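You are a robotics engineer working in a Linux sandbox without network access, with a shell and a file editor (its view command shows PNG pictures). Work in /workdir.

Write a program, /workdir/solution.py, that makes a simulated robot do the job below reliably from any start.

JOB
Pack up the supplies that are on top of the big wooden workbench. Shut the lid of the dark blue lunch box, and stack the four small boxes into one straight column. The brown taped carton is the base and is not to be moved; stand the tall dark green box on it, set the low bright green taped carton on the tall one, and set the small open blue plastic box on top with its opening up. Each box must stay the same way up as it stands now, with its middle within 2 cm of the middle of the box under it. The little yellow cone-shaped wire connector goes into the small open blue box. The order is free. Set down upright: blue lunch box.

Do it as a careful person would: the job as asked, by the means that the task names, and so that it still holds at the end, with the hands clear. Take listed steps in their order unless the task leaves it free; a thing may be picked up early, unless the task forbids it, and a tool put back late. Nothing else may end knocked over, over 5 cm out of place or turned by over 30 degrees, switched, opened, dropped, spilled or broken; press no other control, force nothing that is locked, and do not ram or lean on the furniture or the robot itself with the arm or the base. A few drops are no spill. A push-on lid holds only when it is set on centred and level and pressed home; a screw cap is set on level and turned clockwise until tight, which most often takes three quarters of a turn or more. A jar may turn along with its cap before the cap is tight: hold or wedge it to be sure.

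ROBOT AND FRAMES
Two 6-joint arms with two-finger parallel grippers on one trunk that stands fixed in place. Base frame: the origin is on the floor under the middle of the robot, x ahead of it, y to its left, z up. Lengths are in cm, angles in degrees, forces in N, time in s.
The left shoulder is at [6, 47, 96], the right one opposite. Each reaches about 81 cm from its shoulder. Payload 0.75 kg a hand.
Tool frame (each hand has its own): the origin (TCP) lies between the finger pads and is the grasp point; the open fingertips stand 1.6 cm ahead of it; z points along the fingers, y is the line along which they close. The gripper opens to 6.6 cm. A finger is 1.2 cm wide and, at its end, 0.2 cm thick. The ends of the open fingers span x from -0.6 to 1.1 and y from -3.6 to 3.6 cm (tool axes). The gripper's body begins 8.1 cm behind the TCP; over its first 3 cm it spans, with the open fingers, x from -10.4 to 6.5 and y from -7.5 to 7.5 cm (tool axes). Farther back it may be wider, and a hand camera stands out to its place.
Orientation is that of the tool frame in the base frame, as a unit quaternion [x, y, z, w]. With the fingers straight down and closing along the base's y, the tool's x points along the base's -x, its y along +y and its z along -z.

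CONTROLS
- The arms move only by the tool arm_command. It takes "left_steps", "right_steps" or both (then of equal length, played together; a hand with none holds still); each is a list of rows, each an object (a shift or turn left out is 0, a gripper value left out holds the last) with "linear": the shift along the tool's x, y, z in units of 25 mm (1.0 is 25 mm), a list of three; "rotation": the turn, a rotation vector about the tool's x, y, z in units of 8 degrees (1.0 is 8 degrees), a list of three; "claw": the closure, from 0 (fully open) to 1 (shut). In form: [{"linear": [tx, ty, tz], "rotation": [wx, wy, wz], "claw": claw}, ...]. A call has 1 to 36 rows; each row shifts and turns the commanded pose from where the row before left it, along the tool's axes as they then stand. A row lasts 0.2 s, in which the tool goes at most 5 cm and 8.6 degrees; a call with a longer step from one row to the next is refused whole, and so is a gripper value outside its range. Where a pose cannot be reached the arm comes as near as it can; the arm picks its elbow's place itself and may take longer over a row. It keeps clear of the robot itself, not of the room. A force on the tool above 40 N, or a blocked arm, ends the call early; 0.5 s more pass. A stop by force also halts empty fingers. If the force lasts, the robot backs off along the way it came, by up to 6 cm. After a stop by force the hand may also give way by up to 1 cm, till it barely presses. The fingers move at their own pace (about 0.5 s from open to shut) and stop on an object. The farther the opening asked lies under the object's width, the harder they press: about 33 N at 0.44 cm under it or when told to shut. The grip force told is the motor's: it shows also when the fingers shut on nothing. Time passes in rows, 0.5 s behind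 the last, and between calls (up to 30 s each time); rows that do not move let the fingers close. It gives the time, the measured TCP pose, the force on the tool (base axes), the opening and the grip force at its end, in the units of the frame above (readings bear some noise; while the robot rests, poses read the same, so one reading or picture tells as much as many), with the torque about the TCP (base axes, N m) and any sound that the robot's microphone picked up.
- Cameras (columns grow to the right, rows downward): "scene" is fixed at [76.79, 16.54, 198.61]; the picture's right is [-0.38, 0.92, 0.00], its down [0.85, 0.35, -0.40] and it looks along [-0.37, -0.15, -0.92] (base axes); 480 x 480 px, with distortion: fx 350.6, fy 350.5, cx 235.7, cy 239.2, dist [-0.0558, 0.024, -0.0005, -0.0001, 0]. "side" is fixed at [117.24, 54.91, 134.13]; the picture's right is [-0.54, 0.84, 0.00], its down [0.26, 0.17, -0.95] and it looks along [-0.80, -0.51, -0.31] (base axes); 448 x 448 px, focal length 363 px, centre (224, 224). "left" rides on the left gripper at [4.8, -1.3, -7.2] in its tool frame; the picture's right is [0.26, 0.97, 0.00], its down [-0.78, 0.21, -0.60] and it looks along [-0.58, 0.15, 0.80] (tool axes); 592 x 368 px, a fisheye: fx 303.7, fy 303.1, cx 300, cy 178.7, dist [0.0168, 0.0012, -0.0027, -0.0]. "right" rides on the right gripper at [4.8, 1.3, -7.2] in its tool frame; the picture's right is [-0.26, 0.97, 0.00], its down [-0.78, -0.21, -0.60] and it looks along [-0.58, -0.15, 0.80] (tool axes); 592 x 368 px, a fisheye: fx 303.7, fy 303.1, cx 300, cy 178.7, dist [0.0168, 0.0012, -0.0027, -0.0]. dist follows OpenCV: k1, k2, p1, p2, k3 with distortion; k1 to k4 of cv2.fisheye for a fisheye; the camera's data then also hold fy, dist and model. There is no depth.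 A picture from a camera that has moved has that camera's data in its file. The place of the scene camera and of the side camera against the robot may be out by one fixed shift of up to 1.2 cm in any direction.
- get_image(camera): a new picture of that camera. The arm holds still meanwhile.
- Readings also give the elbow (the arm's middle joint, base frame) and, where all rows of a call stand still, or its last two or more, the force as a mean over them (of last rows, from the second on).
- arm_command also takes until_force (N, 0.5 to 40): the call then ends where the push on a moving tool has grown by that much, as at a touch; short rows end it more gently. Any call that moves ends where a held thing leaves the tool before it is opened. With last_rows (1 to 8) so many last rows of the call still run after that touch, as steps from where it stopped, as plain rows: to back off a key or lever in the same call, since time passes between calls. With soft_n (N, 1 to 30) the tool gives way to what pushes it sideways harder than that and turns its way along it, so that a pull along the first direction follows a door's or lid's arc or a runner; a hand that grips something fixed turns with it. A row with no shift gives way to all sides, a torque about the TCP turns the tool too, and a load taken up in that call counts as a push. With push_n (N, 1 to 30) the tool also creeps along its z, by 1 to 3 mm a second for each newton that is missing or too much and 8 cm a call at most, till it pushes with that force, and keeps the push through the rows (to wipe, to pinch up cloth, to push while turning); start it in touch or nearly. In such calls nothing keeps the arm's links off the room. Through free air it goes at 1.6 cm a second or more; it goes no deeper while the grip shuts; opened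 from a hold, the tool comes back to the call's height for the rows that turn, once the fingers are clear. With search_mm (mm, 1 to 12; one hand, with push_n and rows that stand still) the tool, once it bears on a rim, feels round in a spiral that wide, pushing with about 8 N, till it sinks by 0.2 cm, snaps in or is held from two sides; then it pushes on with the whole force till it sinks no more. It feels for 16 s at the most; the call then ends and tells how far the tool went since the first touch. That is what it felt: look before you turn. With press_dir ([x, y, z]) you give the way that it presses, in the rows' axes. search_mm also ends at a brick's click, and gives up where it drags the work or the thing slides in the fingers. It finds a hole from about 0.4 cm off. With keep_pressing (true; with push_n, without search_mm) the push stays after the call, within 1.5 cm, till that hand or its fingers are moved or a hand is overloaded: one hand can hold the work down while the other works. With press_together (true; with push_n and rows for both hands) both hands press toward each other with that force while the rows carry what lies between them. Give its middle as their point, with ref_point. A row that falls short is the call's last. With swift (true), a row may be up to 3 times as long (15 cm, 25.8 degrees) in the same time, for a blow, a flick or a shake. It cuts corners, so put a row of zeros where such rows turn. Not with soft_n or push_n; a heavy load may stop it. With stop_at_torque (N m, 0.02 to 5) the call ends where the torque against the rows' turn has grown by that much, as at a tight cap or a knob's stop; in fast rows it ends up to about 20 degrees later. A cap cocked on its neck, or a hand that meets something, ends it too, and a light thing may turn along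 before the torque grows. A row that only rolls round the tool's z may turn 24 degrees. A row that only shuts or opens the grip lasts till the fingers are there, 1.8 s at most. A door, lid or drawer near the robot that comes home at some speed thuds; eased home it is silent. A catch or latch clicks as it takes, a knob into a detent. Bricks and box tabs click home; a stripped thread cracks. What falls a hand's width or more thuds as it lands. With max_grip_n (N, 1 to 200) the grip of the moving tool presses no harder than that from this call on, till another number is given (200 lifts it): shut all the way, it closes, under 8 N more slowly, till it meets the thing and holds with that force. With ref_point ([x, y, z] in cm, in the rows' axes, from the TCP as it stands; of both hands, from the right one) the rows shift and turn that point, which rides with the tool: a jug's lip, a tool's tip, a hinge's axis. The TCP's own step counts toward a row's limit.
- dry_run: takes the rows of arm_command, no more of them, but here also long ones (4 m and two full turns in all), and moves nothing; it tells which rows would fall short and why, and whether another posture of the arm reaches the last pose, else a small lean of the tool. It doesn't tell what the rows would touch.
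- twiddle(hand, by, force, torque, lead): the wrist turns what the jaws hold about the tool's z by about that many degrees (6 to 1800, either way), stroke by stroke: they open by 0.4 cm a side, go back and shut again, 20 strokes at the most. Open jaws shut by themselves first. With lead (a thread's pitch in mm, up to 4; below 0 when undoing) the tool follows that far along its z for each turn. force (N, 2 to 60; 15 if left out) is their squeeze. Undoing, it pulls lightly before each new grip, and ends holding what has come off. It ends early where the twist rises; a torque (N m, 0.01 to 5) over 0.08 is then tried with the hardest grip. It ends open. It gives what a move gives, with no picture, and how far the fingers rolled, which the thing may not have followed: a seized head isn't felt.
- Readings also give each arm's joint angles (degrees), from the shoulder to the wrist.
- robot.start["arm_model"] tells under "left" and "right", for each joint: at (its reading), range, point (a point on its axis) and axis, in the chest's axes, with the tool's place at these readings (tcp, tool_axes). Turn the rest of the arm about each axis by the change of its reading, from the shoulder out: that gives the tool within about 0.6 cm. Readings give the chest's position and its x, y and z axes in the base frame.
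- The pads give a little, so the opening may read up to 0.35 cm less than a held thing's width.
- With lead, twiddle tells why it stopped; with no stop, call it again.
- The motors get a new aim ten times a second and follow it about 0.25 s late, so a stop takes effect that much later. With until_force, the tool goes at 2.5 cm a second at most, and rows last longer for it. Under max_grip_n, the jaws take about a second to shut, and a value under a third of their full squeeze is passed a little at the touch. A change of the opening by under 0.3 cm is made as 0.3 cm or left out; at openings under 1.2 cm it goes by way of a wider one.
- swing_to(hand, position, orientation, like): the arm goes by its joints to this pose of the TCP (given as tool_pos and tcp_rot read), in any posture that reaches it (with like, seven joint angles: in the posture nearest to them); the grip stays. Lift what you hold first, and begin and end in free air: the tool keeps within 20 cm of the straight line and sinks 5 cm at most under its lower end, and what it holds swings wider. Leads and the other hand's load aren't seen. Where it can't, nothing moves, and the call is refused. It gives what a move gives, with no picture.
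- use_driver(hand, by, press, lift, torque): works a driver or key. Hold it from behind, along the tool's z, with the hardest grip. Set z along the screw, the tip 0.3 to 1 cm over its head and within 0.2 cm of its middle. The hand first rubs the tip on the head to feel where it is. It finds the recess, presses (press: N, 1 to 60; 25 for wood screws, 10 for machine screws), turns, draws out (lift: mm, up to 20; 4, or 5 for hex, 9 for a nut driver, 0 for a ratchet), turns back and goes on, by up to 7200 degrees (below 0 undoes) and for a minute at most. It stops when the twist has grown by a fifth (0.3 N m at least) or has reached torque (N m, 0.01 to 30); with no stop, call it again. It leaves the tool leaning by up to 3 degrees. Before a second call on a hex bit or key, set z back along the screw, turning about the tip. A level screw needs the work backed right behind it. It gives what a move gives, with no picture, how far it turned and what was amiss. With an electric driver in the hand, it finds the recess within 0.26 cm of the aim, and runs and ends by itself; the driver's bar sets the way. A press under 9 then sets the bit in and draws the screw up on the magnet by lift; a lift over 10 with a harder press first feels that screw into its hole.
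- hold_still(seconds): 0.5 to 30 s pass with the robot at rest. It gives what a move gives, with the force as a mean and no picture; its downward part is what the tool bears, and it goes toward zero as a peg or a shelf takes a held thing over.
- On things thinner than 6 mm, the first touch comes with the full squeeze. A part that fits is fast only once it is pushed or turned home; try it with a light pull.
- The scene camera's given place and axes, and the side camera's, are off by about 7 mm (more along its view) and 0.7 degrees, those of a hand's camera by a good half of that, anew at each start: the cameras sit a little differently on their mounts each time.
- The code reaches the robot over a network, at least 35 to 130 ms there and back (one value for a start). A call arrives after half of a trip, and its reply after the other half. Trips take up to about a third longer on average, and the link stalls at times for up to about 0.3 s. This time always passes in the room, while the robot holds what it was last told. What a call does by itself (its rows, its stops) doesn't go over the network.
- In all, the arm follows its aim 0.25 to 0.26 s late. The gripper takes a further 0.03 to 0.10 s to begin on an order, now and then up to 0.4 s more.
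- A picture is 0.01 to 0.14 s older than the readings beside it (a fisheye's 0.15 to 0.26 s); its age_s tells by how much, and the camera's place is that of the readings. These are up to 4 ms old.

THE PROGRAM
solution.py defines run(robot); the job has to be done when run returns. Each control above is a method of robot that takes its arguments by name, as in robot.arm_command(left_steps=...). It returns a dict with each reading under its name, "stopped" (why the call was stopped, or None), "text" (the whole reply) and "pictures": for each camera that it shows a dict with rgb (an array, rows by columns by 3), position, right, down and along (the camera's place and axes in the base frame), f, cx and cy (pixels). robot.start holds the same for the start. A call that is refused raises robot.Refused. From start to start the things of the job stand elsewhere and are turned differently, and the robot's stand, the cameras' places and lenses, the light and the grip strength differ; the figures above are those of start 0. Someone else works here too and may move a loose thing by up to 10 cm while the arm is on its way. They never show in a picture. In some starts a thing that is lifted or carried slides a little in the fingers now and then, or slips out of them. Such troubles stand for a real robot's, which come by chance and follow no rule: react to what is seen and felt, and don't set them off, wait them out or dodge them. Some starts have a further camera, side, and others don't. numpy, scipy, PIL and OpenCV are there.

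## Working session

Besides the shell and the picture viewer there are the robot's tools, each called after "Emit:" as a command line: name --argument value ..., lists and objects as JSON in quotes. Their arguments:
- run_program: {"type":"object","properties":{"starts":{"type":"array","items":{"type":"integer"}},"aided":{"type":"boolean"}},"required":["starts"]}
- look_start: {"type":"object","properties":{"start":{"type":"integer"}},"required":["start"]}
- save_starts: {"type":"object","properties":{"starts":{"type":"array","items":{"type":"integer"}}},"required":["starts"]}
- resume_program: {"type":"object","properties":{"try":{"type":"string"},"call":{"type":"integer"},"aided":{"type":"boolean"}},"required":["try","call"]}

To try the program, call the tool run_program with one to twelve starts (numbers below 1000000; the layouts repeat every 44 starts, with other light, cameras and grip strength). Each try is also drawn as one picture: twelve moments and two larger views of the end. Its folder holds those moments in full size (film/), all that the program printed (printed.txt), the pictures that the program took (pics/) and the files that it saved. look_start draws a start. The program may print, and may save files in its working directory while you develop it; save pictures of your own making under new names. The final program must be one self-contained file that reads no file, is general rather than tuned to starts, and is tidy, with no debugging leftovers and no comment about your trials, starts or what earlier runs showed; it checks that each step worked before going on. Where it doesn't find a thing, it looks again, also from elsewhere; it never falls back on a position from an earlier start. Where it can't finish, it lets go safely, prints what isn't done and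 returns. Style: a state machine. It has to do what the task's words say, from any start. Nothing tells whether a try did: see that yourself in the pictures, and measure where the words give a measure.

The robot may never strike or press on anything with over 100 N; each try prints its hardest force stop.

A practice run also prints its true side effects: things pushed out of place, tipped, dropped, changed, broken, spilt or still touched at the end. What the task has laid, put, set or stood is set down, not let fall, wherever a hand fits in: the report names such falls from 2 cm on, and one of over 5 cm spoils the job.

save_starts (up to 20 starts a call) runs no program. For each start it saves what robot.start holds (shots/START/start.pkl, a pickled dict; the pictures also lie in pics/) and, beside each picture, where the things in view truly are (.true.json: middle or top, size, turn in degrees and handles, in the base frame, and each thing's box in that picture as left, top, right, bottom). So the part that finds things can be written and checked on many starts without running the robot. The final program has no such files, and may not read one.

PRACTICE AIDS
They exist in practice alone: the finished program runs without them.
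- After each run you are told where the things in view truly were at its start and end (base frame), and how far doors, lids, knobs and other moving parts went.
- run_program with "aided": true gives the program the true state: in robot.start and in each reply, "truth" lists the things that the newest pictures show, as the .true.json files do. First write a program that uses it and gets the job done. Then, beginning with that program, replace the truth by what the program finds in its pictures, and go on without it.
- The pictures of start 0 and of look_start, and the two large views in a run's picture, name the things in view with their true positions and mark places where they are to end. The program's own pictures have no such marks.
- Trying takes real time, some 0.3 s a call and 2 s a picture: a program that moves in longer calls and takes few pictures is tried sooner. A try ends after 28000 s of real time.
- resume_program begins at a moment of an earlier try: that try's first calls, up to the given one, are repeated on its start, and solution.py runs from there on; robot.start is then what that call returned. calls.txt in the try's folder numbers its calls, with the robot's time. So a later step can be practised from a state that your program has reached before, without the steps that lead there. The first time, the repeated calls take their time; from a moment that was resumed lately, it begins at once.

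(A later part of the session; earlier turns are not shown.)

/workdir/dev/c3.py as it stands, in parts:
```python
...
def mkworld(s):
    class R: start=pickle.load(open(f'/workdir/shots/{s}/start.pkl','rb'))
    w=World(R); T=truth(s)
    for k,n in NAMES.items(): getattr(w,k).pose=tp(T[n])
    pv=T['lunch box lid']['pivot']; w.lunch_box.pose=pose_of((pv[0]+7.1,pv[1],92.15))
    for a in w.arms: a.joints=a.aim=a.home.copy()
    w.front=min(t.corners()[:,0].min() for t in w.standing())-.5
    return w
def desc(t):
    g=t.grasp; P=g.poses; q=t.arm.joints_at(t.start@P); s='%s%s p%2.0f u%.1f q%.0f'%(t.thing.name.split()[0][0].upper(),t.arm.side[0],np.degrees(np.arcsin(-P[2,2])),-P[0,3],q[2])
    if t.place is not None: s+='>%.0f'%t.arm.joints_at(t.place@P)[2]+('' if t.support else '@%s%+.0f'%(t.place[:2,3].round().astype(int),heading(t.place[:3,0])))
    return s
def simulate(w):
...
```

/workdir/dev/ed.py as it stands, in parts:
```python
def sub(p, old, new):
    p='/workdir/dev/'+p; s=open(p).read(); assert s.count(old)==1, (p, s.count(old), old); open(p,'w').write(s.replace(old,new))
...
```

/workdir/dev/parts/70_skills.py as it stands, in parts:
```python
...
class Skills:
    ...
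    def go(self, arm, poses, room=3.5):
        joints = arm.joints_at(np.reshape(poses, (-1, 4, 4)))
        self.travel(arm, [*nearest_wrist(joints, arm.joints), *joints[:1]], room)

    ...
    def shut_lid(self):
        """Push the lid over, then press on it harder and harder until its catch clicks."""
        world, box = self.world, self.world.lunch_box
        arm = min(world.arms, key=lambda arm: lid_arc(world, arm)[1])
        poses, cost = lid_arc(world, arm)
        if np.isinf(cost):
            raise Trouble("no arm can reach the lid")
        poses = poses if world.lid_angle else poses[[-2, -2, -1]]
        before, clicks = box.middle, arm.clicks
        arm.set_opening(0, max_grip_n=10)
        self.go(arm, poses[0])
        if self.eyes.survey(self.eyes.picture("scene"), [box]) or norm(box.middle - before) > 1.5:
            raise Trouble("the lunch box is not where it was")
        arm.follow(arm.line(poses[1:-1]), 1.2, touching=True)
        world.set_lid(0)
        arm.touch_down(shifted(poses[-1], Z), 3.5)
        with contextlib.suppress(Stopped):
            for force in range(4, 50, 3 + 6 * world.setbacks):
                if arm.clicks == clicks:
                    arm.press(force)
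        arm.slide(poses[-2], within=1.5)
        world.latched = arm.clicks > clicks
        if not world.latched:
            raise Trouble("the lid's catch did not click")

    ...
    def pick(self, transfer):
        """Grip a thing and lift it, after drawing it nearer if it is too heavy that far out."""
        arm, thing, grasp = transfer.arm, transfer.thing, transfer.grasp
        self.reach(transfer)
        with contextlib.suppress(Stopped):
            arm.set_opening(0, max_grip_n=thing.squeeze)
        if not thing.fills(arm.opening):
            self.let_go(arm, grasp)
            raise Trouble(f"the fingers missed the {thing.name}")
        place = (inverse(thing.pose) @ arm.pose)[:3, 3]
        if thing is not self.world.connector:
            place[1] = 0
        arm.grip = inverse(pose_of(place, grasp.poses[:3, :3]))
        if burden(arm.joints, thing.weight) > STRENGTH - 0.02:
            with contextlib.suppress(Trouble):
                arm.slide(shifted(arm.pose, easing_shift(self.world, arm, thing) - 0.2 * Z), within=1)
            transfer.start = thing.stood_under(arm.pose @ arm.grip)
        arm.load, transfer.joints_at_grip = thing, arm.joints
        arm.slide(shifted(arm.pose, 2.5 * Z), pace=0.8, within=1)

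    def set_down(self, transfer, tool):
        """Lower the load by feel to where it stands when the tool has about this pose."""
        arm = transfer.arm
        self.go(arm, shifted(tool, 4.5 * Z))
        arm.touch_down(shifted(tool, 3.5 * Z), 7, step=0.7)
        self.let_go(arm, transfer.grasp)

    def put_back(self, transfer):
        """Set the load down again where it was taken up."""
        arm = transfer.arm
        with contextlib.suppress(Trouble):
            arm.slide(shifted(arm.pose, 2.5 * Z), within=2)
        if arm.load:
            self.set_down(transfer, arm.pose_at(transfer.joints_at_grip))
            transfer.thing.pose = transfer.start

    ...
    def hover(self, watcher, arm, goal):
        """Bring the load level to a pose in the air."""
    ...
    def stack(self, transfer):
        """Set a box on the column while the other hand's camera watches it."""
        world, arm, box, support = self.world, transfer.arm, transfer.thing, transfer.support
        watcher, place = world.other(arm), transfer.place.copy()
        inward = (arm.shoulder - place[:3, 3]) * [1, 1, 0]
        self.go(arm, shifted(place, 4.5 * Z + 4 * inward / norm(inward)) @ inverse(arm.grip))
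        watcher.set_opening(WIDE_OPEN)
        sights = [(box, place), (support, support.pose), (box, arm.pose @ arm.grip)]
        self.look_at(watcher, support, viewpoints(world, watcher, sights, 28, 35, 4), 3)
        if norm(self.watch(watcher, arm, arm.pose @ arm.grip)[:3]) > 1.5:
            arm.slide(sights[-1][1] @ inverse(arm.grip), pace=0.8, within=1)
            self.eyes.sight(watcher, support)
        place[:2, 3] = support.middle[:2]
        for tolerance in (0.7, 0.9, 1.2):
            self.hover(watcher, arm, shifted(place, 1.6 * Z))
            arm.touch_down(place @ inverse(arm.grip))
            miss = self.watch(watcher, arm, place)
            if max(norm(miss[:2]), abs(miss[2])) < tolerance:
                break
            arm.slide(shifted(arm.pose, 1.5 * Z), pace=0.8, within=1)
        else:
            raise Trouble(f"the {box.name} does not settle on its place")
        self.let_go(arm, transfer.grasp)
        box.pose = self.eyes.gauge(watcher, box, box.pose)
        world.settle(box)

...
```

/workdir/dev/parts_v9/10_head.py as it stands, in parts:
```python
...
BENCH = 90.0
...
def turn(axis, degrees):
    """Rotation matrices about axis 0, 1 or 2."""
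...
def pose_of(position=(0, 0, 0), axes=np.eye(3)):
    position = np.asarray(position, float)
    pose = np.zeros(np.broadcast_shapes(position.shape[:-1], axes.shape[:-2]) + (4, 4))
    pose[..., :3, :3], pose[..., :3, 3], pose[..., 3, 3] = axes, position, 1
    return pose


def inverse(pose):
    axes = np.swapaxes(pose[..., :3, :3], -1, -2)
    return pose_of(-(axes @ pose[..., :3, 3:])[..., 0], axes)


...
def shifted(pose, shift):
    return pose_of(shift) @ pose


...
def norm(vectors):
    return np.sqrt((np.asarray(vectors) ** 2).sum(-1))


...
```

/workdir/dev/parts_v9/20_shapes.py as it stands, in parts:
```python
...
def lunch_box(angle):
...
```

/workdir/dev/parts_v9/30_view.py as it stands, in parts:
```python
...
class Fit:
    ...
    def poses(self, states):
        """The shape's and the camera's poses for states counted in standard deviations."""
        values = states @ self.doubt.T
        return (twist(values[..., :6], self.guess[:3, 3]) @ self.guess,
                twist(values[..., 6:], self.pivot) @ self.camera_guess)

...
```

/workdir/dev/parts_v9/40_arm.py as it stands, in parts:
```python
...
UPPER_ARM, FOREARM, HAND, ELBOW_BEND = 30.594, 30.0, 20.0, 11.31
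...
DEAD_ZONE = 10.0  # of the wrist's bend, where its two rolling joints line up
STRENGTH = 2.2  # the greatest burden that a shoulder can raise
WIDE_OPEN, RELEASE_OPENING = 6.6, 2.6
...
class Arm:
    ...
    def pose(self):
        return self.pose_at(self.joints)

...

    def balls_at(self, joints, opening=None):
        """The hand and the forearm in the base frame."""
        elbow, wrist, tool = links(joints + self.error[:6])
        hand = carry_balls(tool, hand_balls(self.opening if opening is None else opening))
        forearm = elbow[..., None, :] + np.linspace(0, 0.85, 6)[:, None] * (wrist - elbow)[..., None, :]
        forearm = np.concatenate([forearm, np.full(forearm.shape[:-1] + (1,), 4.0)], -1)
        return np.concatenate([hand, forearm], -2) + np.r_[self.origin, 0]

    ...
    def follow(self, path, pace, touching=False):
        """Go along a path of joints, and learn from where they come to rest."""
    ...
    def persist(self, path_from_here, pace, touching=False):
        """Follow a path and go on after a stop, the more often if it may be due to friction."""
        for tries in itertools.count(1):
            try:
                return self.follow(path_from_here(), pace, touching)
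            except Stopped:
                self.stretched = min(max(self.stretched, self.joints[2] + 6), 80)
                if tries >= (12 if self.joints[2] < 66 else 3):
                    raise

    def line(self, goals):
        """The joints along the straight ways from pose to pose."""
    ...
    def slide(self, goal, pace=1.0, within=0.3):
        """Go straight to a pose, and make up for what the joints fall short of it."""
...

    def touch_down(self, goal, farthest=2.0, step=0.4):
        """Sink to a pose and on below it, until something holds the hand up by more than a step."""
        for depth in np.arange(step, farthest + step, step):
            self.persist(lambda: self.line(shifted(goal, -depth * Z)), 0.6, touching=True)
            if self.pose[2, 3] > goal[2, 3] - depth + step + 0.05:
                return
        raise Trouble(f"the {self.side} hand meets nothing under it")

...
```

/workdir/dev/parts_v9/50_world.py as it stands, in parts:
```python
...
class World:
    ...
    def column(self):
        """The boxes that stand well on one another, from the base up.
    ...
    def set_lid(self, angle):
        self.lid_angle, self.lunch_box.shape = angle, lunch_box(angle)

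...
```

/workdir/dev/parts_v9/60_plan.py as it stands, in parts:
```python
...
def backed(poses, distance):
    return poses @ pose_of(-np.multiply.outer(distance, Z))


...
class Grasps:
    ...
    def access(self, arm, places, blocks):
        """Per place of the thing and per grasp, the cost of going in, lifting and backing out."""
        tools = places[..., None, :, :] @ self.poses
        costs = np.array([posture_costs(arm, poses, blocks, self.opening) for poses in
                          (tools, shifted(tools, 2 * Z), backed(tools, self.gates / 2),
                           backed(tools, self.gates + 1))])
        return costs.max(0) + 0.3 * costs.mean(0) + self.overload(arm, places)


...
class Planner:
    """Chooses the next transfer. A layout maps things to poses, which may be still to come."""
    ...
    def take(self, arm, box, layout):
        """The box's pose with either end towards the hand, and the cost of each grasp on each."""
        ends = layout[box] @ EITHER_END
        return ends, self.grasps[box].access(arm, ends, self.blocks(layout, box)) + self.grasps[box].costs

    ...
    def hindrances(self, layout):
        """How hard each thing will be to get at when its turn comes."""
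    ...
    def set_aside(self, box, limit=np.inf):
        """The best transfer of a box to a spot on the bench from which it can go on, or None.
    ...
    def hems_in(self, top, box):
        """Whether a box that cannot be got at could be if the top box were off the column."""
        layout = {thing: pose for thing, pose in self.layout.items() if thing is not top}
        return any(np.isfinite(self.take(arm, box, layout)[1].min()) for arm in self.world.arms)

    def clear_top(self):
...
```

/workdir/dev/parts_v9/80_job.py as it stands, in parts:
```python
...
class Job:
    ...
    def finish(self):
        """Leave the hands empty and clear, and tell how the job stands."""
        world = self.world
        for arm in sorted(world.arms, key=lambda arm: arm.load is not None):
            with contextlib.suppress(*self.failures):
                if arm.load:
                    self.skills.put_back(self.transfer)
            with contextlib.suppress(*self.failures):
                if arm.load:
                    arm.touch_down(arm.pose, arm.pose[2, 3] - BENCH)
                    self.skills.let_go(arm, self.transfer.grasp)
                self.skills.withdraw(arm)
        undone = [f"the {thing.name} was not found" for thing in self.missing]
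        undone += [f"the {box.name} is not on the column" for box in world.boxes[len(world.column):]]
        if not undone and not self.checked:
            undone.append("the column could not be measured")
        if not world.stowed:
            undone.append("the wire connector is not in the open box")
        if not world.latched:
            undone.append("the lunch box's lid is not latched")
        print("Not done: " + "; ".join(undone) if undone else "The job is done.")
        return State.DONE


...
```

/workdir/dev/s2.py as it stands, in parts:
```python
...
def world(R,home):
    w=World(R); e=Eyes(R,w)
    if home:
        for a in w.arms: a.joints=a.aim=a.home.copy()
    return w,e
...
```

```bash
cd /workdir/runs/058_start192; grep -n "" log.txt | sed -n '/===== RECOVER cpu 124/,/#372 /p' | cut -c1-200 | grep -v "follow miss\|crept" | head -110
```

```text
527:===== RECOVER cpu 124
528:  #295 t509 r swing_to [ 56.61  -1.17 114.68] q [ 45  36  39 -12  47  17] F [14 16  9] w 4.91 19.2   
529:  #296 t510 r swing_to [ 56.58  -1.15 114.65] q [ 45  36  39 -12  47  18] F [4 4 5] w 4.91 19.8   
530:  #297 t511 r swing_to [ 56.63  -1.13 114.95] q [ 45  37  36 -12  49  17] F [-22 -24 -16] w 4.91 19.5   
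531:  #298 t512 r swing_to [ 56.63  -1.2  115.84] q [ 45  37  34 -12  51  17] F [-23 -24 -17] w 4.91 19.5   
532:  #299 t512 r swing_to [ 56.73  -1.16 116.7 ] q [ 45  40  28 -11  54  16] F [-20 -22 -16] w 4.91 19.8   
533:  #300 t514 r 2 [ 56.72  -1.14 116.71] q [ 45  40  28 -11  54  16] F [-15 -15 -12] w 4.91 19.4   
535:  #301 t515 r swing_to [ 56.66  -1.02 116.36] q [ 45  40  28 -11  54  15] F [17 18  8] w 4.91 19.2   
536:  #302 t516 r swing_to [ 56.65  -1.02 116.33] q [ 45  40  28 -10  54  15] F [ 6  5 -1] w 4.91 19.4   
537:  #303 t521 r 24 [55.31  4.15 96.28] q [ 52  46  56 -52  30  67] F [3 3 5] w 4.91 19.1   
538:  #304 t522 r swing_to [54.95  4.39 95.43] q [ 53  47  56 -52  31  68] F [ -8 -13   0] w 4.91 19.6   
539:  #305 t522 r swing_to [54.7   4.85 95.23] q [ 54  48  53 -52  34  68] F [-15 -22  -1] w 4.91 18.5   
540:  #306 t523 r swing_to [54.44  5.43 95.44] q [ 55  50  49 -52  38  69] F [-15 -25  -2] w 4.91 19.0   
541:  #307 t524 r swing_to [54.12  5.99 95.59] q [ 56  52  46 -52  42  70] F [-17 -28  -2] w 4.91 19.3   
542:  #308 t525 r swing_to [53.91  6.18 95.68] q [ 57  53  44 -51  43  69] F [-16 -27  -2] w 4.91 19.5   
543:  #309 t526 r 2 [53.9   6.2  95.69] q [ 57  53  44 -51  44  70] F [-15 -26  -2] w 4.91 19.1   
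545:  #310 t527 r swing_to [53.8   6.29 95.6 ] q [ 57  53  44 -52  44  70] F [-1  1  1] w 4.91 19.1   
546:  #311 t528 r swing_to [53.92  6.25 95.1 ] q [ 57  54  44 -53  43  71] F [3 5 4] w 4.91 19.5   
547:  #312 t528 r swing_to [54.04  6.19 94.19] q [ 57  55  44 -54  43  72] F [-4 -7  2] w 4.91 19.6   
548:  #313 t529 r 2 [54.04  6.2  94.17] q [ 57  55  44 -54  43  72] F [-4 -7  3] w 4.91 19.2   
550:  #314 t531 r 6 [54.16  6.18 93.78] q [ 57  55  44 -55  42  74] F [3 6 2] w 4.91 19.5   
552:  #315 t533 r 7 [54.1   6.23 92.99] q [ 57  56  44 -56  43  75] F [-2 -4  2] w 4.91 18.8   
554:  #316 t535 r 6 [54.22  6.21 92.45] q [ 57  56  45 -57  42  76] F [2 4 4] w 4.91 19.5   
556:  #317 t536 r 6 [54.22  6.2  91.76] q [ 57  56  45 -57  42  76] F [-4 -3  4] w 4.91 19.1   
558:  #318 t538 r 7 [54.34  6.26 91.71] q [ 57  57  45 -58  41  77] F [-2  0  5] w 4.91 19.6   
560:    == touched at -3.3 above goal (7,)
561:  #319 t540 r 2 [54.35  6.29 91.65] q [ 57  57  45 -58  41  77] F [2 6 4] w 6.6 0.1   
562:  #320 t540 r swing_to [54.31  6.33 91.73] q [ 57  57  45 -58  41  77] F [ 2  3 -8] w 6.6 0.0   
563:  #321 t541 r swing_to [53.57  6.28 92.59] q [ 57  54  48 -58  41  79] F [17 26 -5] w 6.6 0.0   
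564:  #322 t542 r swing_to [52.74  6.02 92.99] q [ 58  52  51 -60  41  81] F [17 26 -5] w 6.6 0.0   
565:  #323 t543 r swing_to [51.94  5.69 93.44] q [ 58  50  54 -61  41  83] F [15 25 -5] w 6.6 0.1   
566:  #324 t544 r swing_to [51.12  5.43 93.86] q [ 59  48  57 -63  41  84] F [15 24 -4] w 6.6 0.0   
567:  #325 t545 r swing_to [50.28  5.26 94.35] q [ 60  46  60 -64  41  86] F [14 23 -5] w 6.6 0.2   
568:  #326 t545 r swing_to [49.46  4.95 94.78] q [ 60  44  63 -65  41  88] F [14 22 -5] w 6.6 0.0   
569:  #327 t546 r 2 [49.41  4.93 94.8 ] q [ 60  44  63 -65  41  88] F [12 18 -4] w 6.6 0.0   
571:  #328 t548 r 7 [49.19  4.91 99.38] q [ 60  41  59 -57  45  78] F [ 3  5 -7] w 6.6 0.0   
572:  #329 t549 r swing_to [ 50.65   3.04 100.86] q [ 58  40  59 -56  46  76] F [ 9 14 -4] w 6.6 0.0   
573:  #330 t550 r swing_to [ 54.78  -5.46 105.03] q [ 51  33  61 -50  51  68] F [15 19  0] w 6.6 0.1   
574:  #331 t556 r 28 [ 31.06 -51.45 122.27] q [-10 -25  85   0 100   1] F [11  1 11] w 6.6 0.1   
576:===== SURVEY cpu 124
577:  #332 pic scene
578:    survey lunch box (array([ 58.29, -42.14,  92.15]), 0) 
579:    survey brown carton (array([65.29, -4.  , 93.  ]), 26) 
580:    survey tall dark green box (array([ 65.17,  -4.03, 103.5 ]), 26) 
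581:    survey bright green carton (array([55.15,  8.86, 92.  ]), 15) 
582:    survey open blue box (array([54.74, 38.26, 93.5 ]), 0) 
583:    missing []
584:===== PLAN cpu 126
585:===== ALIGN cpu 126
586:  #333 t559 l 2 [ 30.56  51.73 121.8 ] q [-11 -26  86   0 100   0] F [0 0 0] w 6.6 0.0   
587:  #334 t561 l 11 [ 35.44  40.98 113.57] q [ 12 -25 103  -1  78   3] F [0 2 7] w 6.6 0.0   
589:  #335 pic left
591:    fit [9.5 5.7 7. ] #335 f0.99 s1.00 o1.00 x2.1 pose [54.74 38.26 93.5 ] yaw0.3 lean0.0 cam [-1.62  1.79  1.06 -2.53  0.45  2.52]
592:    sight left open blue box OK err [ 0.2  -0.26 -0.42 -1.46  0.61 -2.86 -1.35  2.14  0.74] rel [-20.88   4.59  21.17] 
593:  #336 t565 l 11 [ 31.22  51.57 121.61] q [-11 -25  86   0 100   0] F [ -1  -3 -10] w 6.6 0.0   
595:  #337 t566 r 2 [ 30.95 -51.45 122.17] q [-10 -25  85   0 100   1] F [6 0 5] w 6.6 0.1   
596:  #338 t570 r 20 [ 42.17 -14.01 118.  ] q [ 49   2  74 -18  65  27] F [-10 -12 -10] w 6.6 0.0   
598:  #339 pic right
600:    fit [ 8.5  6.  15. ] #339 f0.88 s1.00 o1.00 x2.0 pose [ 65.18  -4.03 103.5 ] yaw25.8 lean0.0 cam [-2.    0.98  1.18 -2.01 -2.81  1.35]
601:    sight right tall dark green box OK err [ 0.22 -0.24 -0.31 -2.19 -0.42 -2.09 -2.35  1.25  0.44] rel [-26.46   2.79  15.65] 
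602:  #340 t576 r 20 [ 30.88 -51.28 121.95] q [-10 -26  85   0 100   0] F [11  1 11] w 6.6 0.1   
604:===== PLAN cpu 127
605:===== PICK cpu 128
606:== right tall dark green box pitch 16 [-1.12  0.    3.5 ] gate 6.9 (array([ 54.97, -21.  ,  97.5 ]), 0) None
607:  #341 t578 r 2 [ 30.84 -51.28 121.91] q [-10 -26  86   0 100   0] F [9 0 9] w 6.6 0.1   
608:  #342 t582 r 19 [ 50.42 -14.65 114.02] q [ 39  16  62 -10  66  20] F [-15 -13 -11] w 6.6 0.1   
609:  #343 t583 r swing_to [ 50.08 -12.58 113.37] q [ 41  17  61 -10  65  21] F [-14 -14 -10] w 6.6 0.0   
610:  #344 t584 r 2 [ 50.09 -12.54 113.39] q [ 41  17  61 -10  65  21] F [-13 -13  -9] w 6.6 0.2   
612:  #345 pic right
614:    fit [ 8.5  6.  15. ] #345 f0.90 s1.00 o0.84 x0.3 pose [ 65.18  -4.03 103.5 ] yaw25.8 lean0.0 cam [ 0.13  0.04 -0.09 -0.13 -0.15  0.13]
615:    sight right tall dark green box OK err [ 0.23 -0.2  -0.29 -2.29 -0.54 -2.24 -2.27  1.28  0.38] rel [-18.55   0.56  10.9 ] 
616:  #346 t587 r 2 [ 50.14 -12.5  113.45] q [ 41  17  61 -10  65  21] F [-10 -10  -6] w 6.6 0.0   
617:  #347 t593 r 26 [ 59.52  -9.49 108.22] q [ 39  24  80 -73  14  81] F [1 2 4] w 6.6 0.0   
619:  #348 pic right
621:    fit [ 8.5  6.  15. ] #348 f0.55 s0.62 o0.98 x1.3 pose [ 65.17  -4.03 103.5 ] yaw25.5 lean0.0 cam [ 0.01 -0.19 -0.79  0.05  0.79  0.15]
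622:    sight right tall dark green box OK err [ 0.19  0.07  0.12 -1.86 -0.86 -2.18 -2.2   1.03  0.25] rel [-9.03 -0.19  4.94] 
623:  #349 t598 r 8 [ 60.44  -8.97 108.5 ] q [ 39  26  76 -71  15  78] F [-13 -12   1] w 6.6 0.1   
625:  #350 t600 r 5 [ 60.48  -8.85 108.66] q [ 39  26  76 -70  15  77] F [-14 -10   0] w 6.6 0.0   
627:  #351 pic right
629:    fit [ 8.5  6.  15. ] #351 f0.55 s0.58 o0.97 x0.3 pose [ 65.17  -4.03 103.5 ] yaw25.5 lean0.0 cam [-0.02 -0.01 -0.08 -0.08 -0.05  0.01]
630:    sight right tall dark green box OK err [ 0.2   0.09  0.1  -1.91 -0.84 -2.22 -2.23  1.02  0.17] rel [-7.87 -0.04  5.34] 
631:  #352 t606 r 14 [ 64.32  -7.23 107.43] q [ 38  35  63 -60  16  66] F [-13 -12   0] w 6.6 0.2   
632:  #353 t607 r swing_to [ 64.97  -6.78 107.21] q [ 38  37  60 -56  16  63] F [-16 -14   2] w 6.6 0.1   
633:  #354 t608 r swing_to [ 65.76  -6.41 107.05] q [ 38  39  57 -52  16  59] F [-15 -14   1] w 6.6 0.0   
634:  #355 t609 r swing_to [ 66.51  -6.   106.74] q [ 38  41  53 -48  17  55] F [-17 -17   0] w 6.6 0.0   
635:  #356 t610 r 2 [ 66.53  -6.   106.74] q [ 38  42  53 -48  17  55] F [-15 -15   0] w 6.6 0.1   
637:  #357 t611 r 2 [ 66.56  -6.03 106.73] q [ 38  42  53 -47  17  54] F [-18 -17   0] w 5.88 22.1 {'max_grip_n': 25}  
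638:  #358 t612 r swing_to [ 66.53  -6.02 106.72] q [ 38  42  53 -48  17  54] F [12 13 -4] w 5.88 21.7   
639:  #359 t612 r swing_to [ 65.84  -6.27 106.71] q [ 38  40  56 -50  17  56] F [19 18 -3] w 5.88 22.2   
640:  #360 t613 r swing_to [ 65.14  -6.42 106.71] q [ 38  38  59 -52  16  59] F [20 16 -3] w 5.88 21.1   
641:  #361 t614 r swing_to [ 64.26  -6.55 106.69] q [ 38  36  62 -57  16  64] F [18 15 -2] w 5.88 22.3   
642:  #362 t615 r 2 [ 64.24  -6.55 106.7 ] q [ 38  36  62 -57  16  64] F [18 16 -3] w 5.88 21.2   
644:  #363 t618 r 13 [ 64.16  -6.4  108.98] q [ 39  36  59 -50  18  57] F [  3   0 -12] w 5.88 21.0   
646:===== SET_ASIDE cpu 137
647:  #364 t622 r 9 [ 63.94  -6.35 111.55] q [ 39  35  55 -40  22  47] F [  1   1 -13] w 5.88 22.0   
648:  #365 t622 r swing_to [ 64.04  -6.6  112.09] q [ 39  35  54 -42  23  48] F [  0  -2 -11] w 5.88 21.9   
649:  #366 t623 r swing_to [ 64.04  -6.91 112.11] q [ 39  35  54 -45  25  52] F [ 5  1 -9] w 5.88 21.2   
650:  #367 t624 r swing_to [ 64.14  -7.44 112.17] q [ 40  35  54 -49  27  56] F [  1  -2 -11] w 5.88 22.2   
651:  #368 t625 r swing_to [ 64.19  -8.11 112.27] q [ 40  35  54 -53  30  61] F [  4   1 -10] w 5.88 21.4   
652:  #369 t626 r swing_to [ 64.16  -8.91 112.37] q [ 41  35  54 -56  33  64] F [ 5  3 -8] w 5.88 21.3   
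653:  #370 t627 r swing_to [ 64.18 -10.06 112.48] q [ 41  35  53 -59  37  68] F [ 6  3 -9] w 5.88 21.1   
654:  #371 t627 r swing_to [ 63.97 -10.21 113.55] q [ 41  34  53 -60  38  69] F [0 1 0] w 3.45 0.2  stopped (right hand): the held thing left the tool; the commanded pose is now the measured one ['sto
655:!!!! the tall dark green box slipped out of the fingers
656:===== RECOVER cpu 138
657:  #372 t628 r swing_to [ 63.98 -10.2  113.56] q [ 41  34  53 -60  38  69] F [ 2  0 -1] w 0.88 0.2   
```

```bash
cd /workdir/dev; cat c3.py; ls; ls ../shots | head -3; ls ../shots | wc -l
```

```text
from vis import *
np.set_printoptions(linewidth=200,suppress=True,precision=2)
NAMES={'base':'box of cabinet screws','tall_box':'screw box','low_box':'box of brads','open_box':'wall box','connector':'wire connector'}
def mkworld(s):
    class R: start=pickle.load(open(f'/workdir/shots/{s}/start.pkl','rb'))
    w=World(R); T=truth(s)
    for k,n in NAMES.items(): getattr(w,k).pose=tp(T[n])
    pv=T['lunch box lid']['pivot']; w.lunch_box.pose=pose_of((pv[0]+7.1,pv[1],92.15))
    for a in w.arms: a.joints=a.aim=a.home.copy()
    w.front=min(t.corners()[:,0].min() for t in w.standing())-.5
    return w
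def desc(t):
    g=t.grasp; P=g.poses; q=t.arm.joints_at(t.start@P); s='%s%s p%2.0f u%.1f q%.0f'%(t.thing.name.split()[0][0].upper(),t.arm.side[0],np.degrees(np.arcsin(-P[2,2])),-P[0,3],q[2])
    if t.place is not None: s+='>%.0f'%t.arm.joints_at(t.place@P)[2]+('' if t.support else '@%s%+.0f'%(t.place[:2,3].round().astype(int),heading(t.place[:3,0])))
    return s
def simulate(w):
    out=[]
    try:
        for k in range(10):
            if len(w.column)==4: break
            p=Planner(w); t=p.next_transfer()
            if t.thing is w.connector:
                d,c=p.drop(t.arm,p.layout); out.append(desc(t)[:6]+' tip%.1f c%.1f'%(carry(d.poses,FINGERTIP[None])[0,2]+3.2,t.cost)); w.stowed=True
            elif t.press is not None:
                g=t.grasp.poses; out.append('PULL press%.1f yaw%.0f c%.1f '%(t.press,heading(g[:3,2]),t.cost)+desc(t)); d=(t.place-t.start)[:3,3]
                t.thing.pose=t.place if t.press else shifted(t.start,d*.6)@pose_of(axes=turn(2,-30*np.sign(d@t.start[:3,1])))
            else: out.append(desc(t)+(' c%.1f'%t.cost if t.support else '')); t.thing.pose=t.place
    except Trouble as e: out.append('!!! '+str(e))
    if not w.stowed: out.append('NOT STOWED')
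    return ' | '.join(out)
if __name__=='__main__':
  for s in (range(int(sys.argv[1]),int(sys.argv[2])) if len(sys.argv)==3 else map(int,sys.argv[1].split(','))):
    w=mkworld(s); t0=time.time(); lc=min(lid_arc(w,a)[1] for a in w.arms); w.set_lid(0)
    print('%2d'%s,'L%.1f'%lc,simulate(w),'%.0fs'%(time.time()-t0),flush=True)
a.png
a1.py
a2.py
a3.py
a4.py
a5.py
a6.py
a7.py
a8.py
b.png
b1.py
b2.py
b3.py
b4.py
b5.py
b6.py
b7.py
b8.py
b9.py
c.png
c1.py
c10.py
c2.py
c3.py
c4.py
c5.py
c6.py
c7.py
c8.py
c9.py
cam.py
cand0.pkl
cand1.pkl
core0.py
cstat.py
dbg.py
dbg_run.py
e1.py
e2.py
e3.py
e4.py
ed.py
f1.py
final_v1.py
final_v2.py
final_v3.py
g1.py
g2.py
g7.py
h0.py
h1.npy
h1.py
h2.py
h3.py
h4.py
h5.py
h6.py
h7.py
h8.py
idx.pkl
k1.py
k2.py
k3.py
k4.py
k5.py
kin.py
lay.py
lg.sh
m1.png
m2.png
m3.png
mk.sh
mont.py
o0.txt
o1.txt
p0.txt
p1.txt
p2.txt
parts
parts_v1
parts_v2
parts_v3
parts_v4
parts_v5
parts_v6
parts_v7
parts_v8
parts_v9
pm.py
s1.py
s2.py
s3.py
s4.py
s5.py
s6.py
summ.py
td.py
vis.py
x1.py
x10.py
x2.py
x3.py
x4.py
x5.py
x6.py
x7.py
x8.py
x9.py
z1.png
zoom.py
0
1
10
100
```

```bash
cd /workdir/dev; cat vis.py | head -20; cat > c11.py <<'E'
from c3 import *
w=mkworld(16); w.set_lid(0); w.stowed=True; w.setbacks=1
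w.lunch_box.pose=pose_of((58.29,-42.14,92.15))
w.base.pose=pose_of((65.29,-4,93),turn(2,26)); w.tall_box.pose=pose_of((65.18,-4.03,103.5),turn(2,25.8))
w.low_box.pose=pose_of((55.15,8.86,92),turn(2,15)); w.open_box.pose=pose_of((54.74,38.26,93.5))
w.arms[0].error=np.array([0.2,-0.26,-0.42,-1.46,0.61,-2.86,-1.35,2.14,0.74]); w.arms[1].error=np.array([0.22,-0.24,-0.31,-2.19,-0.42,-2.09,-2.35,1.25,0.44])
print('front',w.front)
p=Planner(w)
for box in p.pending:
  for a in w.arms:
    put=p.put(a,box)[1]; take=p.take(a,box,p.layout)[1]
    print(box.name,a.side,'put',(put+p.grasps[box].costs).min(),np.isfinite(put).any(0).sum(),'take',take.min(),'direct',p.stack(a,box).cost)
t=p.set_aside(w.low_box); print(t and (desc(t),t.cost))
print(p.hindrances(p.layout))
print(simulate(w))
E
python3 c11.py
```

```text
import sys,glob,pickle,json,time
exec(''.join(open(f).read() for f in sorted(glob.glob('/workdir/dev/parts/[1-8]*.py'))))
from cam import truth,tile,pose,fk
SHAPES={'screw box':plain_box((8.5,6,15),Paint.GLOSSY_DARK,.2),'wall box':plain_box((9.5,5.7,7),Paint.GLOSSY_BLUE,.25,.27),
 'box of brads':taped_carton((9,5,4),Paint.GREEN,Paint.GREEN_SIDE,2.45,1.83),'box of cabinet screws':taped_carton((11,7,6),Paint.BROWN,Paint.BROWN_SIDE,2.42,2.75)}
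def tp(t): return pose_of(t['centre'],turn(2,t['yaw']))
def drawfit(im,f,sc=1,off=(0,0),col=(255,0,255)):
    rel=f.relative(f.state); eye=inverse(rel)[:3,3]
    for e in f.shape.edges:
        m,h=e.middle,e.half
        if max((eye-m)@a for a in e.faces)>0:
            uv=f.view.pixels(carry(rel,m+np.linspace(-1,1,9)[:,None]*h))
            if np.abs(uv).max()<3000: cv2.polylines(im,[(((uv-off+.5)*sc-.5)*8).astype(np.int32)],False,col,1,cv2.LINE_AA,3)
def crop(f,size=300,text=''):
    uv=f.view.pixels(carry(f.relative(f.state),f.shape.points)); H,W=f.view.rgb.shape[:2]; uv=np.clip(uv,0,[W,H])
    lo,hi=uv.min(0),uv.max(0); h=int((hi-lo).max()*.62+5); c=((lo+hi)/2).astype(int)
    im=cv2.copyMakeBorder(f.view.rgb.astype(np.uint8),400,400,400,400,0)[c[1]-h+400:c[1]+h+400,c[0]-h+400:c[0]+h+400]
    im=cv2.resize(im,(size,size),interpolation=cv2.INTER_CUBIC); drawfit(im,f,size/(2*h),c-h)
    cv2.putText(im,text,(3,14),0,0.45,(255,255,255),3);cv2.putText(im,text,(3,14),0,0.45,(200,0,0),1); return im
def finger_mask(view,tool,w):
front 50.15
bright green carton left put inf 0 take 0.5362062843951486 direct inf
bright green carton right put inf 0 take 4.044567631706275 direct inf
open blue box left put inf 0 take 0.09411162894443265 direct inf
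open blue box right put 6.1994708224242325 1 take inf direct inf
None
{Thing(name='bright green carton', shape=<vis.Shape object at 0x7f3ec79605a0>, paints=[<Paint.GREEN: 2>], squeeze=20, weight=0.15, pose=array([[ 0.97, -0.26,  0.  , 55.15],
       [ 0.26,  0.97,  0.  ,  8.86],
       [ 0.  ,  0.  ,  1.  , 92.  ],
       [ 0.  ,  0.  ,  0.  ,  1.  ]])): np.float64(0.5362062843951486), Thing(name='open blue box', shape=<vis.Shape object at 0x7f3ec74e4af0>, paints=[<Paint.BLUE: 0>], squeeze=15, weight=0.05, pose=array([[ 1.  ,  0.  ,  0.  , 54.74],
       [ 0.  ,  1.  ,  0.  , 38.26],
       [ 0.  ,  0.  ,  1.  , 93.5 ],
       [ 0.  ,  0.  ,  0.  ,  1.  ]])): np.float64(0.09411162894443265)}
Tr p12 u1.1 q57>107@[ 56 -21]+0 | Tr p12 u3.4 q111>66 c2.1 | Tr p12 u1.1 q56>107@[ 56 -21]+0 | Tr p16 u3.4 q110>63 c2.4 | Tr p12 u0.0 q51>105@[ 56 -21]+0 | Tr p12 u3.4 q110>64 c2.1 | Tr p12 u1.1 q54>106@[ 56 -21]+0 | Tr p12 u3.4 q110>64 c2.3 | Tr p16 u1.1 q53>105@[ 56 -21]+0 | Tr p12 u3.4 q111>66 c2.0
```

```bash
cd /workdir/dev; python3 - <<'E'
from ed import *
A='parts/40_arm.py'; S='parts/70_skills.py'; P='parts/60_plan.py'; J='parts/80_job.py'
sub(A,'''STRENGTH = 2.2 ''','''EASY_SPAN = 58.3  # from the shoulder to the wrist, beyond which the arm is stretched
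STRENGTH = 2.2 ''')
sub(A,'''    def balls_at(self, joints, opening=None):''','''    def raised(self, tools, height):
        """Poses of the tool this much higher, drawn in so that a stretched arm stretches no further."""
        wrist = tools[..., :3, 3] - tools[..., :3, 2] * HAND - self.origin
        radius = np.sqrt(np.maximum(norm(wrist), EASY_SPAN) ** 2 - (wrist[..., 2] + height) ** 2)
        share = np.minimum(radius / norm(wrist[..., :2]) - 1, 0)
        return shifted(tools, share[..., None] * wrist * (X + Y) + height * Z)

    def balls_at(self, joints, opening=None):''')
sub(A,'''        for tries in itertools.count(1):
            try:
                return self.follow(path_from_here(), pace, touching)
            except Stopped:
                self.stretched = min(max(self.stretched, self.joints[2] + 6), 80)
                if tries >= (12 if self.joints[2] < 66 else 3):
                    raise
''','''        path = path_from_here()
        for tries in itertools.count(1):
            try:
                return self.follow(path, pace, touching)
            except Stopped:
                self.stretched = min(max(self.stretched, self.joints[2] + 6), 80)
                if tries >= (12 if self.joints[2] < 66 else 3):
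                    raise
            distances = norm(path[:-1] - self.joints)
            rest = np.r_[[self.joints], path[distances.argmin() + 1:]]
            path = rest if distances.min() < 8 else path_from_here()
''')
sub(A,'''    def touch_down(self, goal, farthest=2.0, step=0.4):
        """Sink to a pose and on below it, until something holds the hand up by more than a step."""
        for depth in np.arange(step, farthest + step, step):
            self.persist(lambda: self.line(shifted(goal, -depth * Z)), 0.6, touching=True)
            if self.pose[2, 3] > goal[2, 3] - depth + step + 0.05:
''','''    def touch_down(self, goal, above=0.0, below=2.0, step=0.4):
        """Sink from above a pose to below it, until something holds the hand up by more than a step."""
        for height in above - np.arange(step, above + below + step, step):
            self.persist(lambda: self.line(self.raised(goal, height)), 0.6, touching=True)
            if self.pose[2, 3] > goal[2, 3] + height + step + 0.05:
''')
sub(S,'arm.touch_down(shifted(poses[-1], Z), 3.5)','arm.touch_down(poses[-1], above=1, below=2.5)')
sub(S,'''        self.go(arm, shifted(tool, 4.5 * Z))
        arm.touch_down(shifted(tool, 3.5 * Z), 7, step=0.7)''','''        self.go(arm, arm.raised(tool, 4.5))
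        arm.touch_down(tool, above=3.5, below=3.5, step=0.7)''')
sub(S,'arm.slide(shifted(arm.pose, 2.5 * Z), pace=0.8, within=1)','arm.slide(arm.raised(arm.pose, 2.5), pace=0.8, within=1)')
sub(S,'arm.slide(shifted(arm.pose, 2.5 * Z), within=2)','arm.slide(arm.raised(arm.pose, 2.5), within=2)')
sub(S,'arm.slide(shifted(arm.pose, 1.5 * Z), pace=0.8, within=1)','arm.slide(arm.raised(arm.pose, 1.5), pace=0.8, within=1)')
sub(S,'self.hover(watcher, arm, shifted(place, 1.6 * Z))','self.hover(watcher, arm, arm.raised(place @ inverse(arm.grip), 1.6) @ arm.grip)')
sub(S,'self.go(arm, shifted(place, 4.5 * Z + 4 * inward / norm(inward)) @ inverse(arm.grip))','self.go(arm, shifted(arm.raised(place @ inverse(arm.grip), 4.5), 4 * inward / norm(inward)))')
sub(J,'arm.touch_down(arm.pose, arm.pose[2, 3] - BENCH)','arm.touch_down(arm.pose, below=arm.pose[2, 3] - BENCH)')
sub(P,'(tools, shifted(tools, 2 * Z), backed(tools, self.gates / 2),','(tools, arm.raised(tools, 2), backed(tools, self.gates / 2),')
sub(P,'''        """Whether a box that cannot be got at could be if the top box were off the column."""
        layout = {thing: pose for thing, pose in self.layout.items() if thing is not top}
        return any(np.isfinite(self.take(arm, box, layout)[1].min()) for arm in self.world.arms)
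''','''        """Whether a box could be both taken and put in its place, were the top box out of its way."""
        layout = {thing: pose for thing, pose in self.layout.items() if thing is not top}
        costs = [(self.take(arm, box, layout)[1].min(), self.put(arm, box)[1].min())
                 for arm in self.world.arms]
        return np.isfinite(costs).any(0).all()
''')
E
./mk.sh; python3 c11.py | cut -c1-250 | grep -v "^ \|^{"; (python3 c3.py 0 22 > p0.txt &  python3 c3.py 22 44 > p1.txt; wait); cat p0.txt p1.txt | cut -c1-230
```

```text
2326 ../solution.py
front 50.15
bright green carton left put inf 0 take 0.5362062843951486 direct inf
bright green carton right put 9.641100494435452 2 take 3.837568409804792 direct 12.6391477476969
open blue box left put inf 0 take 0.09411162894443265 direct inf
open blue box right put 2.6710705805707042 4 take inf direct inf
('Bl p28 u1.2 q58>43@[56  6]+15', np.float64(16.304588196012176))
Br p28 u3.6 q43>34 c12.7 | Ol p24 u1.3 q126>58@[56  9]+15 | Or p12 u3.9 q52>44 c3.2
 0 L0.1 Wl p70 tip3.1 c3.9 | Tr p12 u1.1 q115>68 c0.2 | Bl p32 u0.0 q57>68@[47 -3]-90 | Br p28 u2.4 q86>44 c3.3 | Ol p24 u0.0 q116>92@[47  9]-90 | Or p12 u3.9 q70>57 c1.4 12s
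 1 L0.1 Tr p12 u0.0 q58>79 c1.3 | Bl p28 u2.4 q120>61 c3.0 | Wl p40 tip3.1 c4.4 | Ol p24 u1.3 q120>63 c0.3 7s
 2 L0.1 Wl p40 tip3.1 c5.6 | Tr p16 u0.0 q90>64 c0.4 | Bl p32 u0.0 q81>61 c1.6 | Ol p24 u1.3 q107>62 c0.1 2s
 3 L0.1 Wl p90 tip3.1 c3.1 | Tr p12 u0.0 q81>71 c0.0 | Bl p28 u2.4 q79>44 c3.7 | Ol p12 u3.9 q126>57 c1.4 2s
 4 L0.1 Wl p40 tip3.1 c5.5 | Tr p16 u1.1 q66>98 c0.5 | Bl p32 u0.0 q60>64@[51  6]+15 | Br p28 u0.0 q54>78 c1.4 | Ol p28 u0.0 q94>65@[51  6]+15 | Or p24 u1.3 q60>75 c0.1 16s
 5 L0.3 Wl p70 tip3.1 c4.8 | PULL press2.8 yaw-60 c6.9 Bl p30 u2.0 q54>63@[69 16]+0 | PULL press0.0 yaw-22 c1.8 Bl p55 u3.7 q50>63@[69 23]+0 | Tr p12 u3.4 q68>63 c3.5 | Bl p32 u0.0 q71>59 c1.9 | Ol p16 u0.0 q104>64 c0.2 37s
 6 L0.2 Wl p70 tip3.1 c3.7 | Tr p20 u0.0 q125>73 c0.0 | Br p28 u1.2 q48>56 c2.1 | Ol p28 u0.0 q111>78@[47  0]-90 | Or p24 u1.3 q82>61 c0.4 9s
 7 L0.1 Wl p70 tip3.1 c3.7 | Tr p12 u0.0 q93>67 c0.1 | Bl p28 u3.6 q112>46 c4.5 | Ol p12 u3.9 q130>53 c1.8 1s
 8 L0.1 Wl p40 tip3.1 c4.7 | Tr p16 u0.0 q106>67 c0.3 | Bl p28 u1.2 q92>57 c1.9 | Ol p12 u1.3 q111>62 c0.5 2s
 9 L0.1 Wl p70 tip3.1 c5.0 | Tr p12 u2.2 q90>64 c1.7 | Bl p28 u3.6 q107>43 c4.9 | Ol p12 u2.6 q108>44 c2.0 1s
10 L0.3 Ol p40 u0.0 q83>97@[62 45]-30 | Wl p90 tip3.1 c3.5 | Tr p12 u3.4 q94>64 c2.5 | Bl p28 u3.6 q94>47 c4.3 | Ol p12 u3.9 q115>54 c1.6 6s
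11 L0.3 Wl p90 tip3.1 c2.8 | Tr p12 u1.1 q88>56@[56 -6]-15 | Tl p12 u1.1 q51>66 c2.1 | Bl p32 u2.4 q93>62 c3.2 | Ol p24 u1.3 q124>63 c0.3 13s
12 L0.3 Wl p80 tip3.1 c4.2 | Tr p12 u2.2 q58>65 c2.5 | Bl p28 u3.6 q106>46 c4.5 | Ol p12 u3.9 q119>53 c1.8 1s
13 L0.1 Wl p90 tip3.1 c3.1 | Tr p12 u2.2 q79>64 c1.5 | Bl p32 u2.4 q88>53 c4.2 | Ol p12 u1.3 q119>59 c0.6 4s
14 L0.1 Wl p60 tip3.1 c3.8 | Tr p12 u2.2 q79>66 c0.7 | Bl p32 u0.0 q100>88@[46  6]-90 | Br p28 u3.6 q74>46 c4.1 | Ol p12 u3.9 q134>40 c4.1 10s
15 L0.2 Wl p40 tip3.1 c3.6 | Tr p28 u0.0 q86>67 c0.0 | Bl p32 u0.0 q66>89@[46  6]-90 | Br p28 u1.2 q69>59 c1.4 | Ol p40 u0.0 q127>65@[46 -3]-90 | Or p16 u1.3 q90>59 c0.5 15s
16 L0.2 Wl p40 tip3.1 c3.9 | Tr p12 u2.2 q119>66 c0.8 | Bl p28 u1.2 q54>56@[56  6]+15 | Br p28 u3.6 q56>42 c4.7 | Ol p24 u1.3 q127>57@[56  6]+15 | Or p12 u2.6 q60>43 c2.0 7s
17 L0.2 Tr p12 u0.0 q99>65 c0.1 | Bl p60 u2.4 q82>59@[49  3]-90 | Wl p70 tip3.1 c3.8 | Br p28 u1.2 q67>52 c2.1 | Ol p24 u0.0 q114>62@[52  0]+0 | Or p12 u2.6 q71>62 c0.7 25s
18 L0.1 Wl p80 tip3.1 c3.5 | Tl p12 u0.0 q74>65 c0.1 | Bl p80 u2.4 q53>104@[49 42]-45 | Bl p28 u0.0 q128>57 c1.7 | Ol p16 u1.3 q130>62 c0.4 7s
19 L0.2 Wl p60 tip3.6 c7.0 | Tr p12 u1.1 q116>66 c0.2 | Bl p32 u0.0 q83>73@[48  0]-90 | Br p28 u2.4 q79>48 c3.0 | Ol p28 u0.0 q90>74@[48  0]-90 | Or p12 u3.9 q86>59 c1.2 27s
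20 L0.1 Wl p40 tip3.1 c5.0 | Bl p60 u1.2 q47>86@[57 24]+0 | Tr p12 u0.0 q69>67 c0.1 | Bl p28 u0.0 q106>58 c1.8 | Ol p16 u1.3 q121>62 c0.3 26s
21 L0.2 Ol p32 u0.0 q109>67@[52 15]-105 | Wl p60 tip3.1 c10.5 | Tr p20 u0.0 q83>75 c0.0 | Br p28 u1.2 q57>59 c1.5 | Or p16 u3.9 q53>68 c1.2 33s
22 L0.2 Wl p40 tip3.1 c4.4 | Tr p12 u2.2 q69>66 c1.5 | Bl p32 u0.0 q90>59@[54 12]+30 | Br p28 u3.6 q50>47 c4.5 | Ol p24 u0.0 q108>69@[54  9]+15 | Or p12 u3.9 q55>54 c1.8 8s
23 L0.2 Ol p40 u0.0 q64>65@[51 18]+45 | Wl p90 tip3.1 c3.4 | Tr p12 u1.1 q113>66 c0.5 | Bl p40 u0.0 q70>65@[51  3]+0 | Br p28 u3.6 q57>48 c3.9 | Or p12 u3.9 q54>55 c1.8 23s
24 L0.2 Wl p90 tip3.1 c2.8 | Tr p24 u0.0 q80>66 c0.0 | Bl p28 u3.6 q108>68 c7.2 | Ol p32 u0.0 q133>61 c0.8 38s
25 L0.2 Wl p70 tip3.1 c3.4 | Tr p12 u1.1 q64>66 c0.9 | Bl p32 u0.0 q108>62 c1.7 | Ol p32 u1.3 q138>58 c1.0 1s
26 L0.1 Wl p80 tip3.1 c3.4 | Tr p12 u2.2 q76>67 c1.1 | Bl p28 u3.6 q85>39 c6.3 | Ol p12 u3.9 q124>48 c2.3 1s
27 L0.1 Tr p12 u0.0 q102>86 c0.0 | Bl p28 u0.0 q98>58 c1.9 | Wl p40 tip3.1 c3.7 | Ol p20 u1.3 q136>61 c1.0 2s
28 L0.1 Wl p90 tip3.1 c2.7 | Bl p60 u-2.4 q41>74@[54 18]+0 | Tr p12 u0.0 q108>67 c0.2 | Bl p28 u0.0 q102>58 c1.7 | Ol p20 u1.3 q129>62 c0.4 21s
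29 L0.2 Wl p70 tip3.1 c3.4 | Tr p12 u1.1 q55>67@[51  0]+0 | Bl p70 u-3.6 q53>88@[51 30]+0 | Tl p12 u0.0 q65>80 c0.2 | Bl p32 u0.0 q124>61 c1.3 | Ol p36 u1.3 q134>64 c0.9 45s
30 L0.2 Wl p90 tip3.1 c2.6 | Tr p20 u1.1 q66>69@[50  0]+90 | Tl p12 u1.1 q73>67 c0.3 | Bl p28 u2.4 q111>43 c3.4 | Ol p20 u2.6 q147>42 c3.9 12s
31 L0.2 Wl p70 tip3.1 c3.4 | Tr p12 u0.0 q112>62 c0.1 | Bl p32 u0.0 q70>62@[52  6]+15 | Br p28 u1.2 q56>59 c1.9 | Ol p12 u3.9 q133>43 c3.0 13s
32 L0.2 Wl p80 tip3.1 c3.4 | Tr p16 u0.0 q90>61 c0.3 | Bl p36 u0.0 q112>66@[50  6]+15 | Br p28 u0.0 q58>61 c1.6 | Ol p28 u0.0 q114>68@[50  6]+15 | Or p24 u1.3 q64>62 c0.2 14s
33 L0.1 Tr p12 u0.0 q89>65 c0.4 | Bl p28 u3.6 q98>43 c4.9 | Wl p40 tip3.1 c4.2 | Ol p12 u2.6 q131>44 c2.0 5s
34 L0.2 Wl p90 tip3.1 c3.5 | Tr p16 u1.1 q85>64@[52  0]+90 | Tl p12 u2.2 q68>66 c1.4 | Bl p28 u3.6 q108>41 c5.0 | Ol p16 u3.9 q128>43 c2.2 4s
35 L0.2 Tr p12 u0.0 q79>68 c0.3 | Br p28 u1.2 q58>50 c2.2 | Ol p50 u0.0 q74>70@[49 18]+45 | Wl p50 tip3.1 c4.5 | Or p12 u2.6 q54>61 c1.0 56s
36 L0.1 Wl p90 tip3.1 c3.4 | PULL press0.0 yaw-30 c2.4 Bl p40 u3.3 q85>95@[60 16]+0 | Tr p12 u0.0 q72>67 c0.4 | Bl p28 u1.2 q95>49 c3.1 | Ol p12 u2.6 q121>60 c0.8 22s
37 L0.2 Wl p60 tip3.6 c9.4 | Tr p12 u1.1 q84>65 c0.7 | Bl p32 u1.2 q76>50@[57  6]+15 | Br p28 u3.6 q52>46 c4.4 | Ol p24 u1.3 q97>54@[57  6]+15 | Or p12 u3.9 q61>53 c1.8 10s
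38 L0.2 Wl p90 tip3.1 c4.5 | Tl p12 u1.1 q51>61 c1.7 | Bl p28 u0.0 q105>60 c1.6 | Ol p24 u1.3 q106>62 c0.3 1s
39 L0.2 Wl p70 tip3.1 c3.5 | Tr p12 u0.0 q86>87 c0.0 | Bl p28 u1.2 q53>59@[50  3]+15 | Br p32 u0.0 q66>59 c1.2 | Ol p32 u0.0 q126>66@[50  6]+15 | Or p24 u1.3 q64>64 c0.1 15s
40 L0.2 Wl p90 tip3.1 c3.1 | Tr p24 u0.0 q75>64 c0.0 | Bl p32 u1.2 q69>52@[55  0]+0 | Br p28 u1.2 q55>50 c2.0 | Ol p24 u0.0 q115>57@[55  6]+15 | Or p12 u2.6 q61>61 c0.8 8s
41 L0.3 Ol p28 u0.0 q115>116@[57 39]+15 | Wl p40 tip3.1 c4.7 | Tr p12 u1.1 q53>53@[57  0]+0 | PULL press0.0 yaw-22 c5.3 Bl p65 u4.0 q44>58@[68 24]+0 | PULL press0.0 yaw0 c1.9 Bl p65 u3.9 q54>47@[71 27]-30 | Ol p28 u0.0 q116>104@[5
42 L0.2 Wl p60 tip3.1 c4.0 | Tr p12 u1.1 q68>68@[50  0]+0 | Tl p12 u0.0 q66>67 c0.3 | Bl p28 u1.2 q111>54 c1.9 | Ol p20 u2.6 q136>58 c1.1 5s
43 L0.1 Wl p70 tip3.1 c3.8 | Tr p12 u1.1 q53>72 c2.0 | Bl p28 u1.2 q88>54 c2.0 | Ol p12 u1.3 q124>59 c0.6 2s
```

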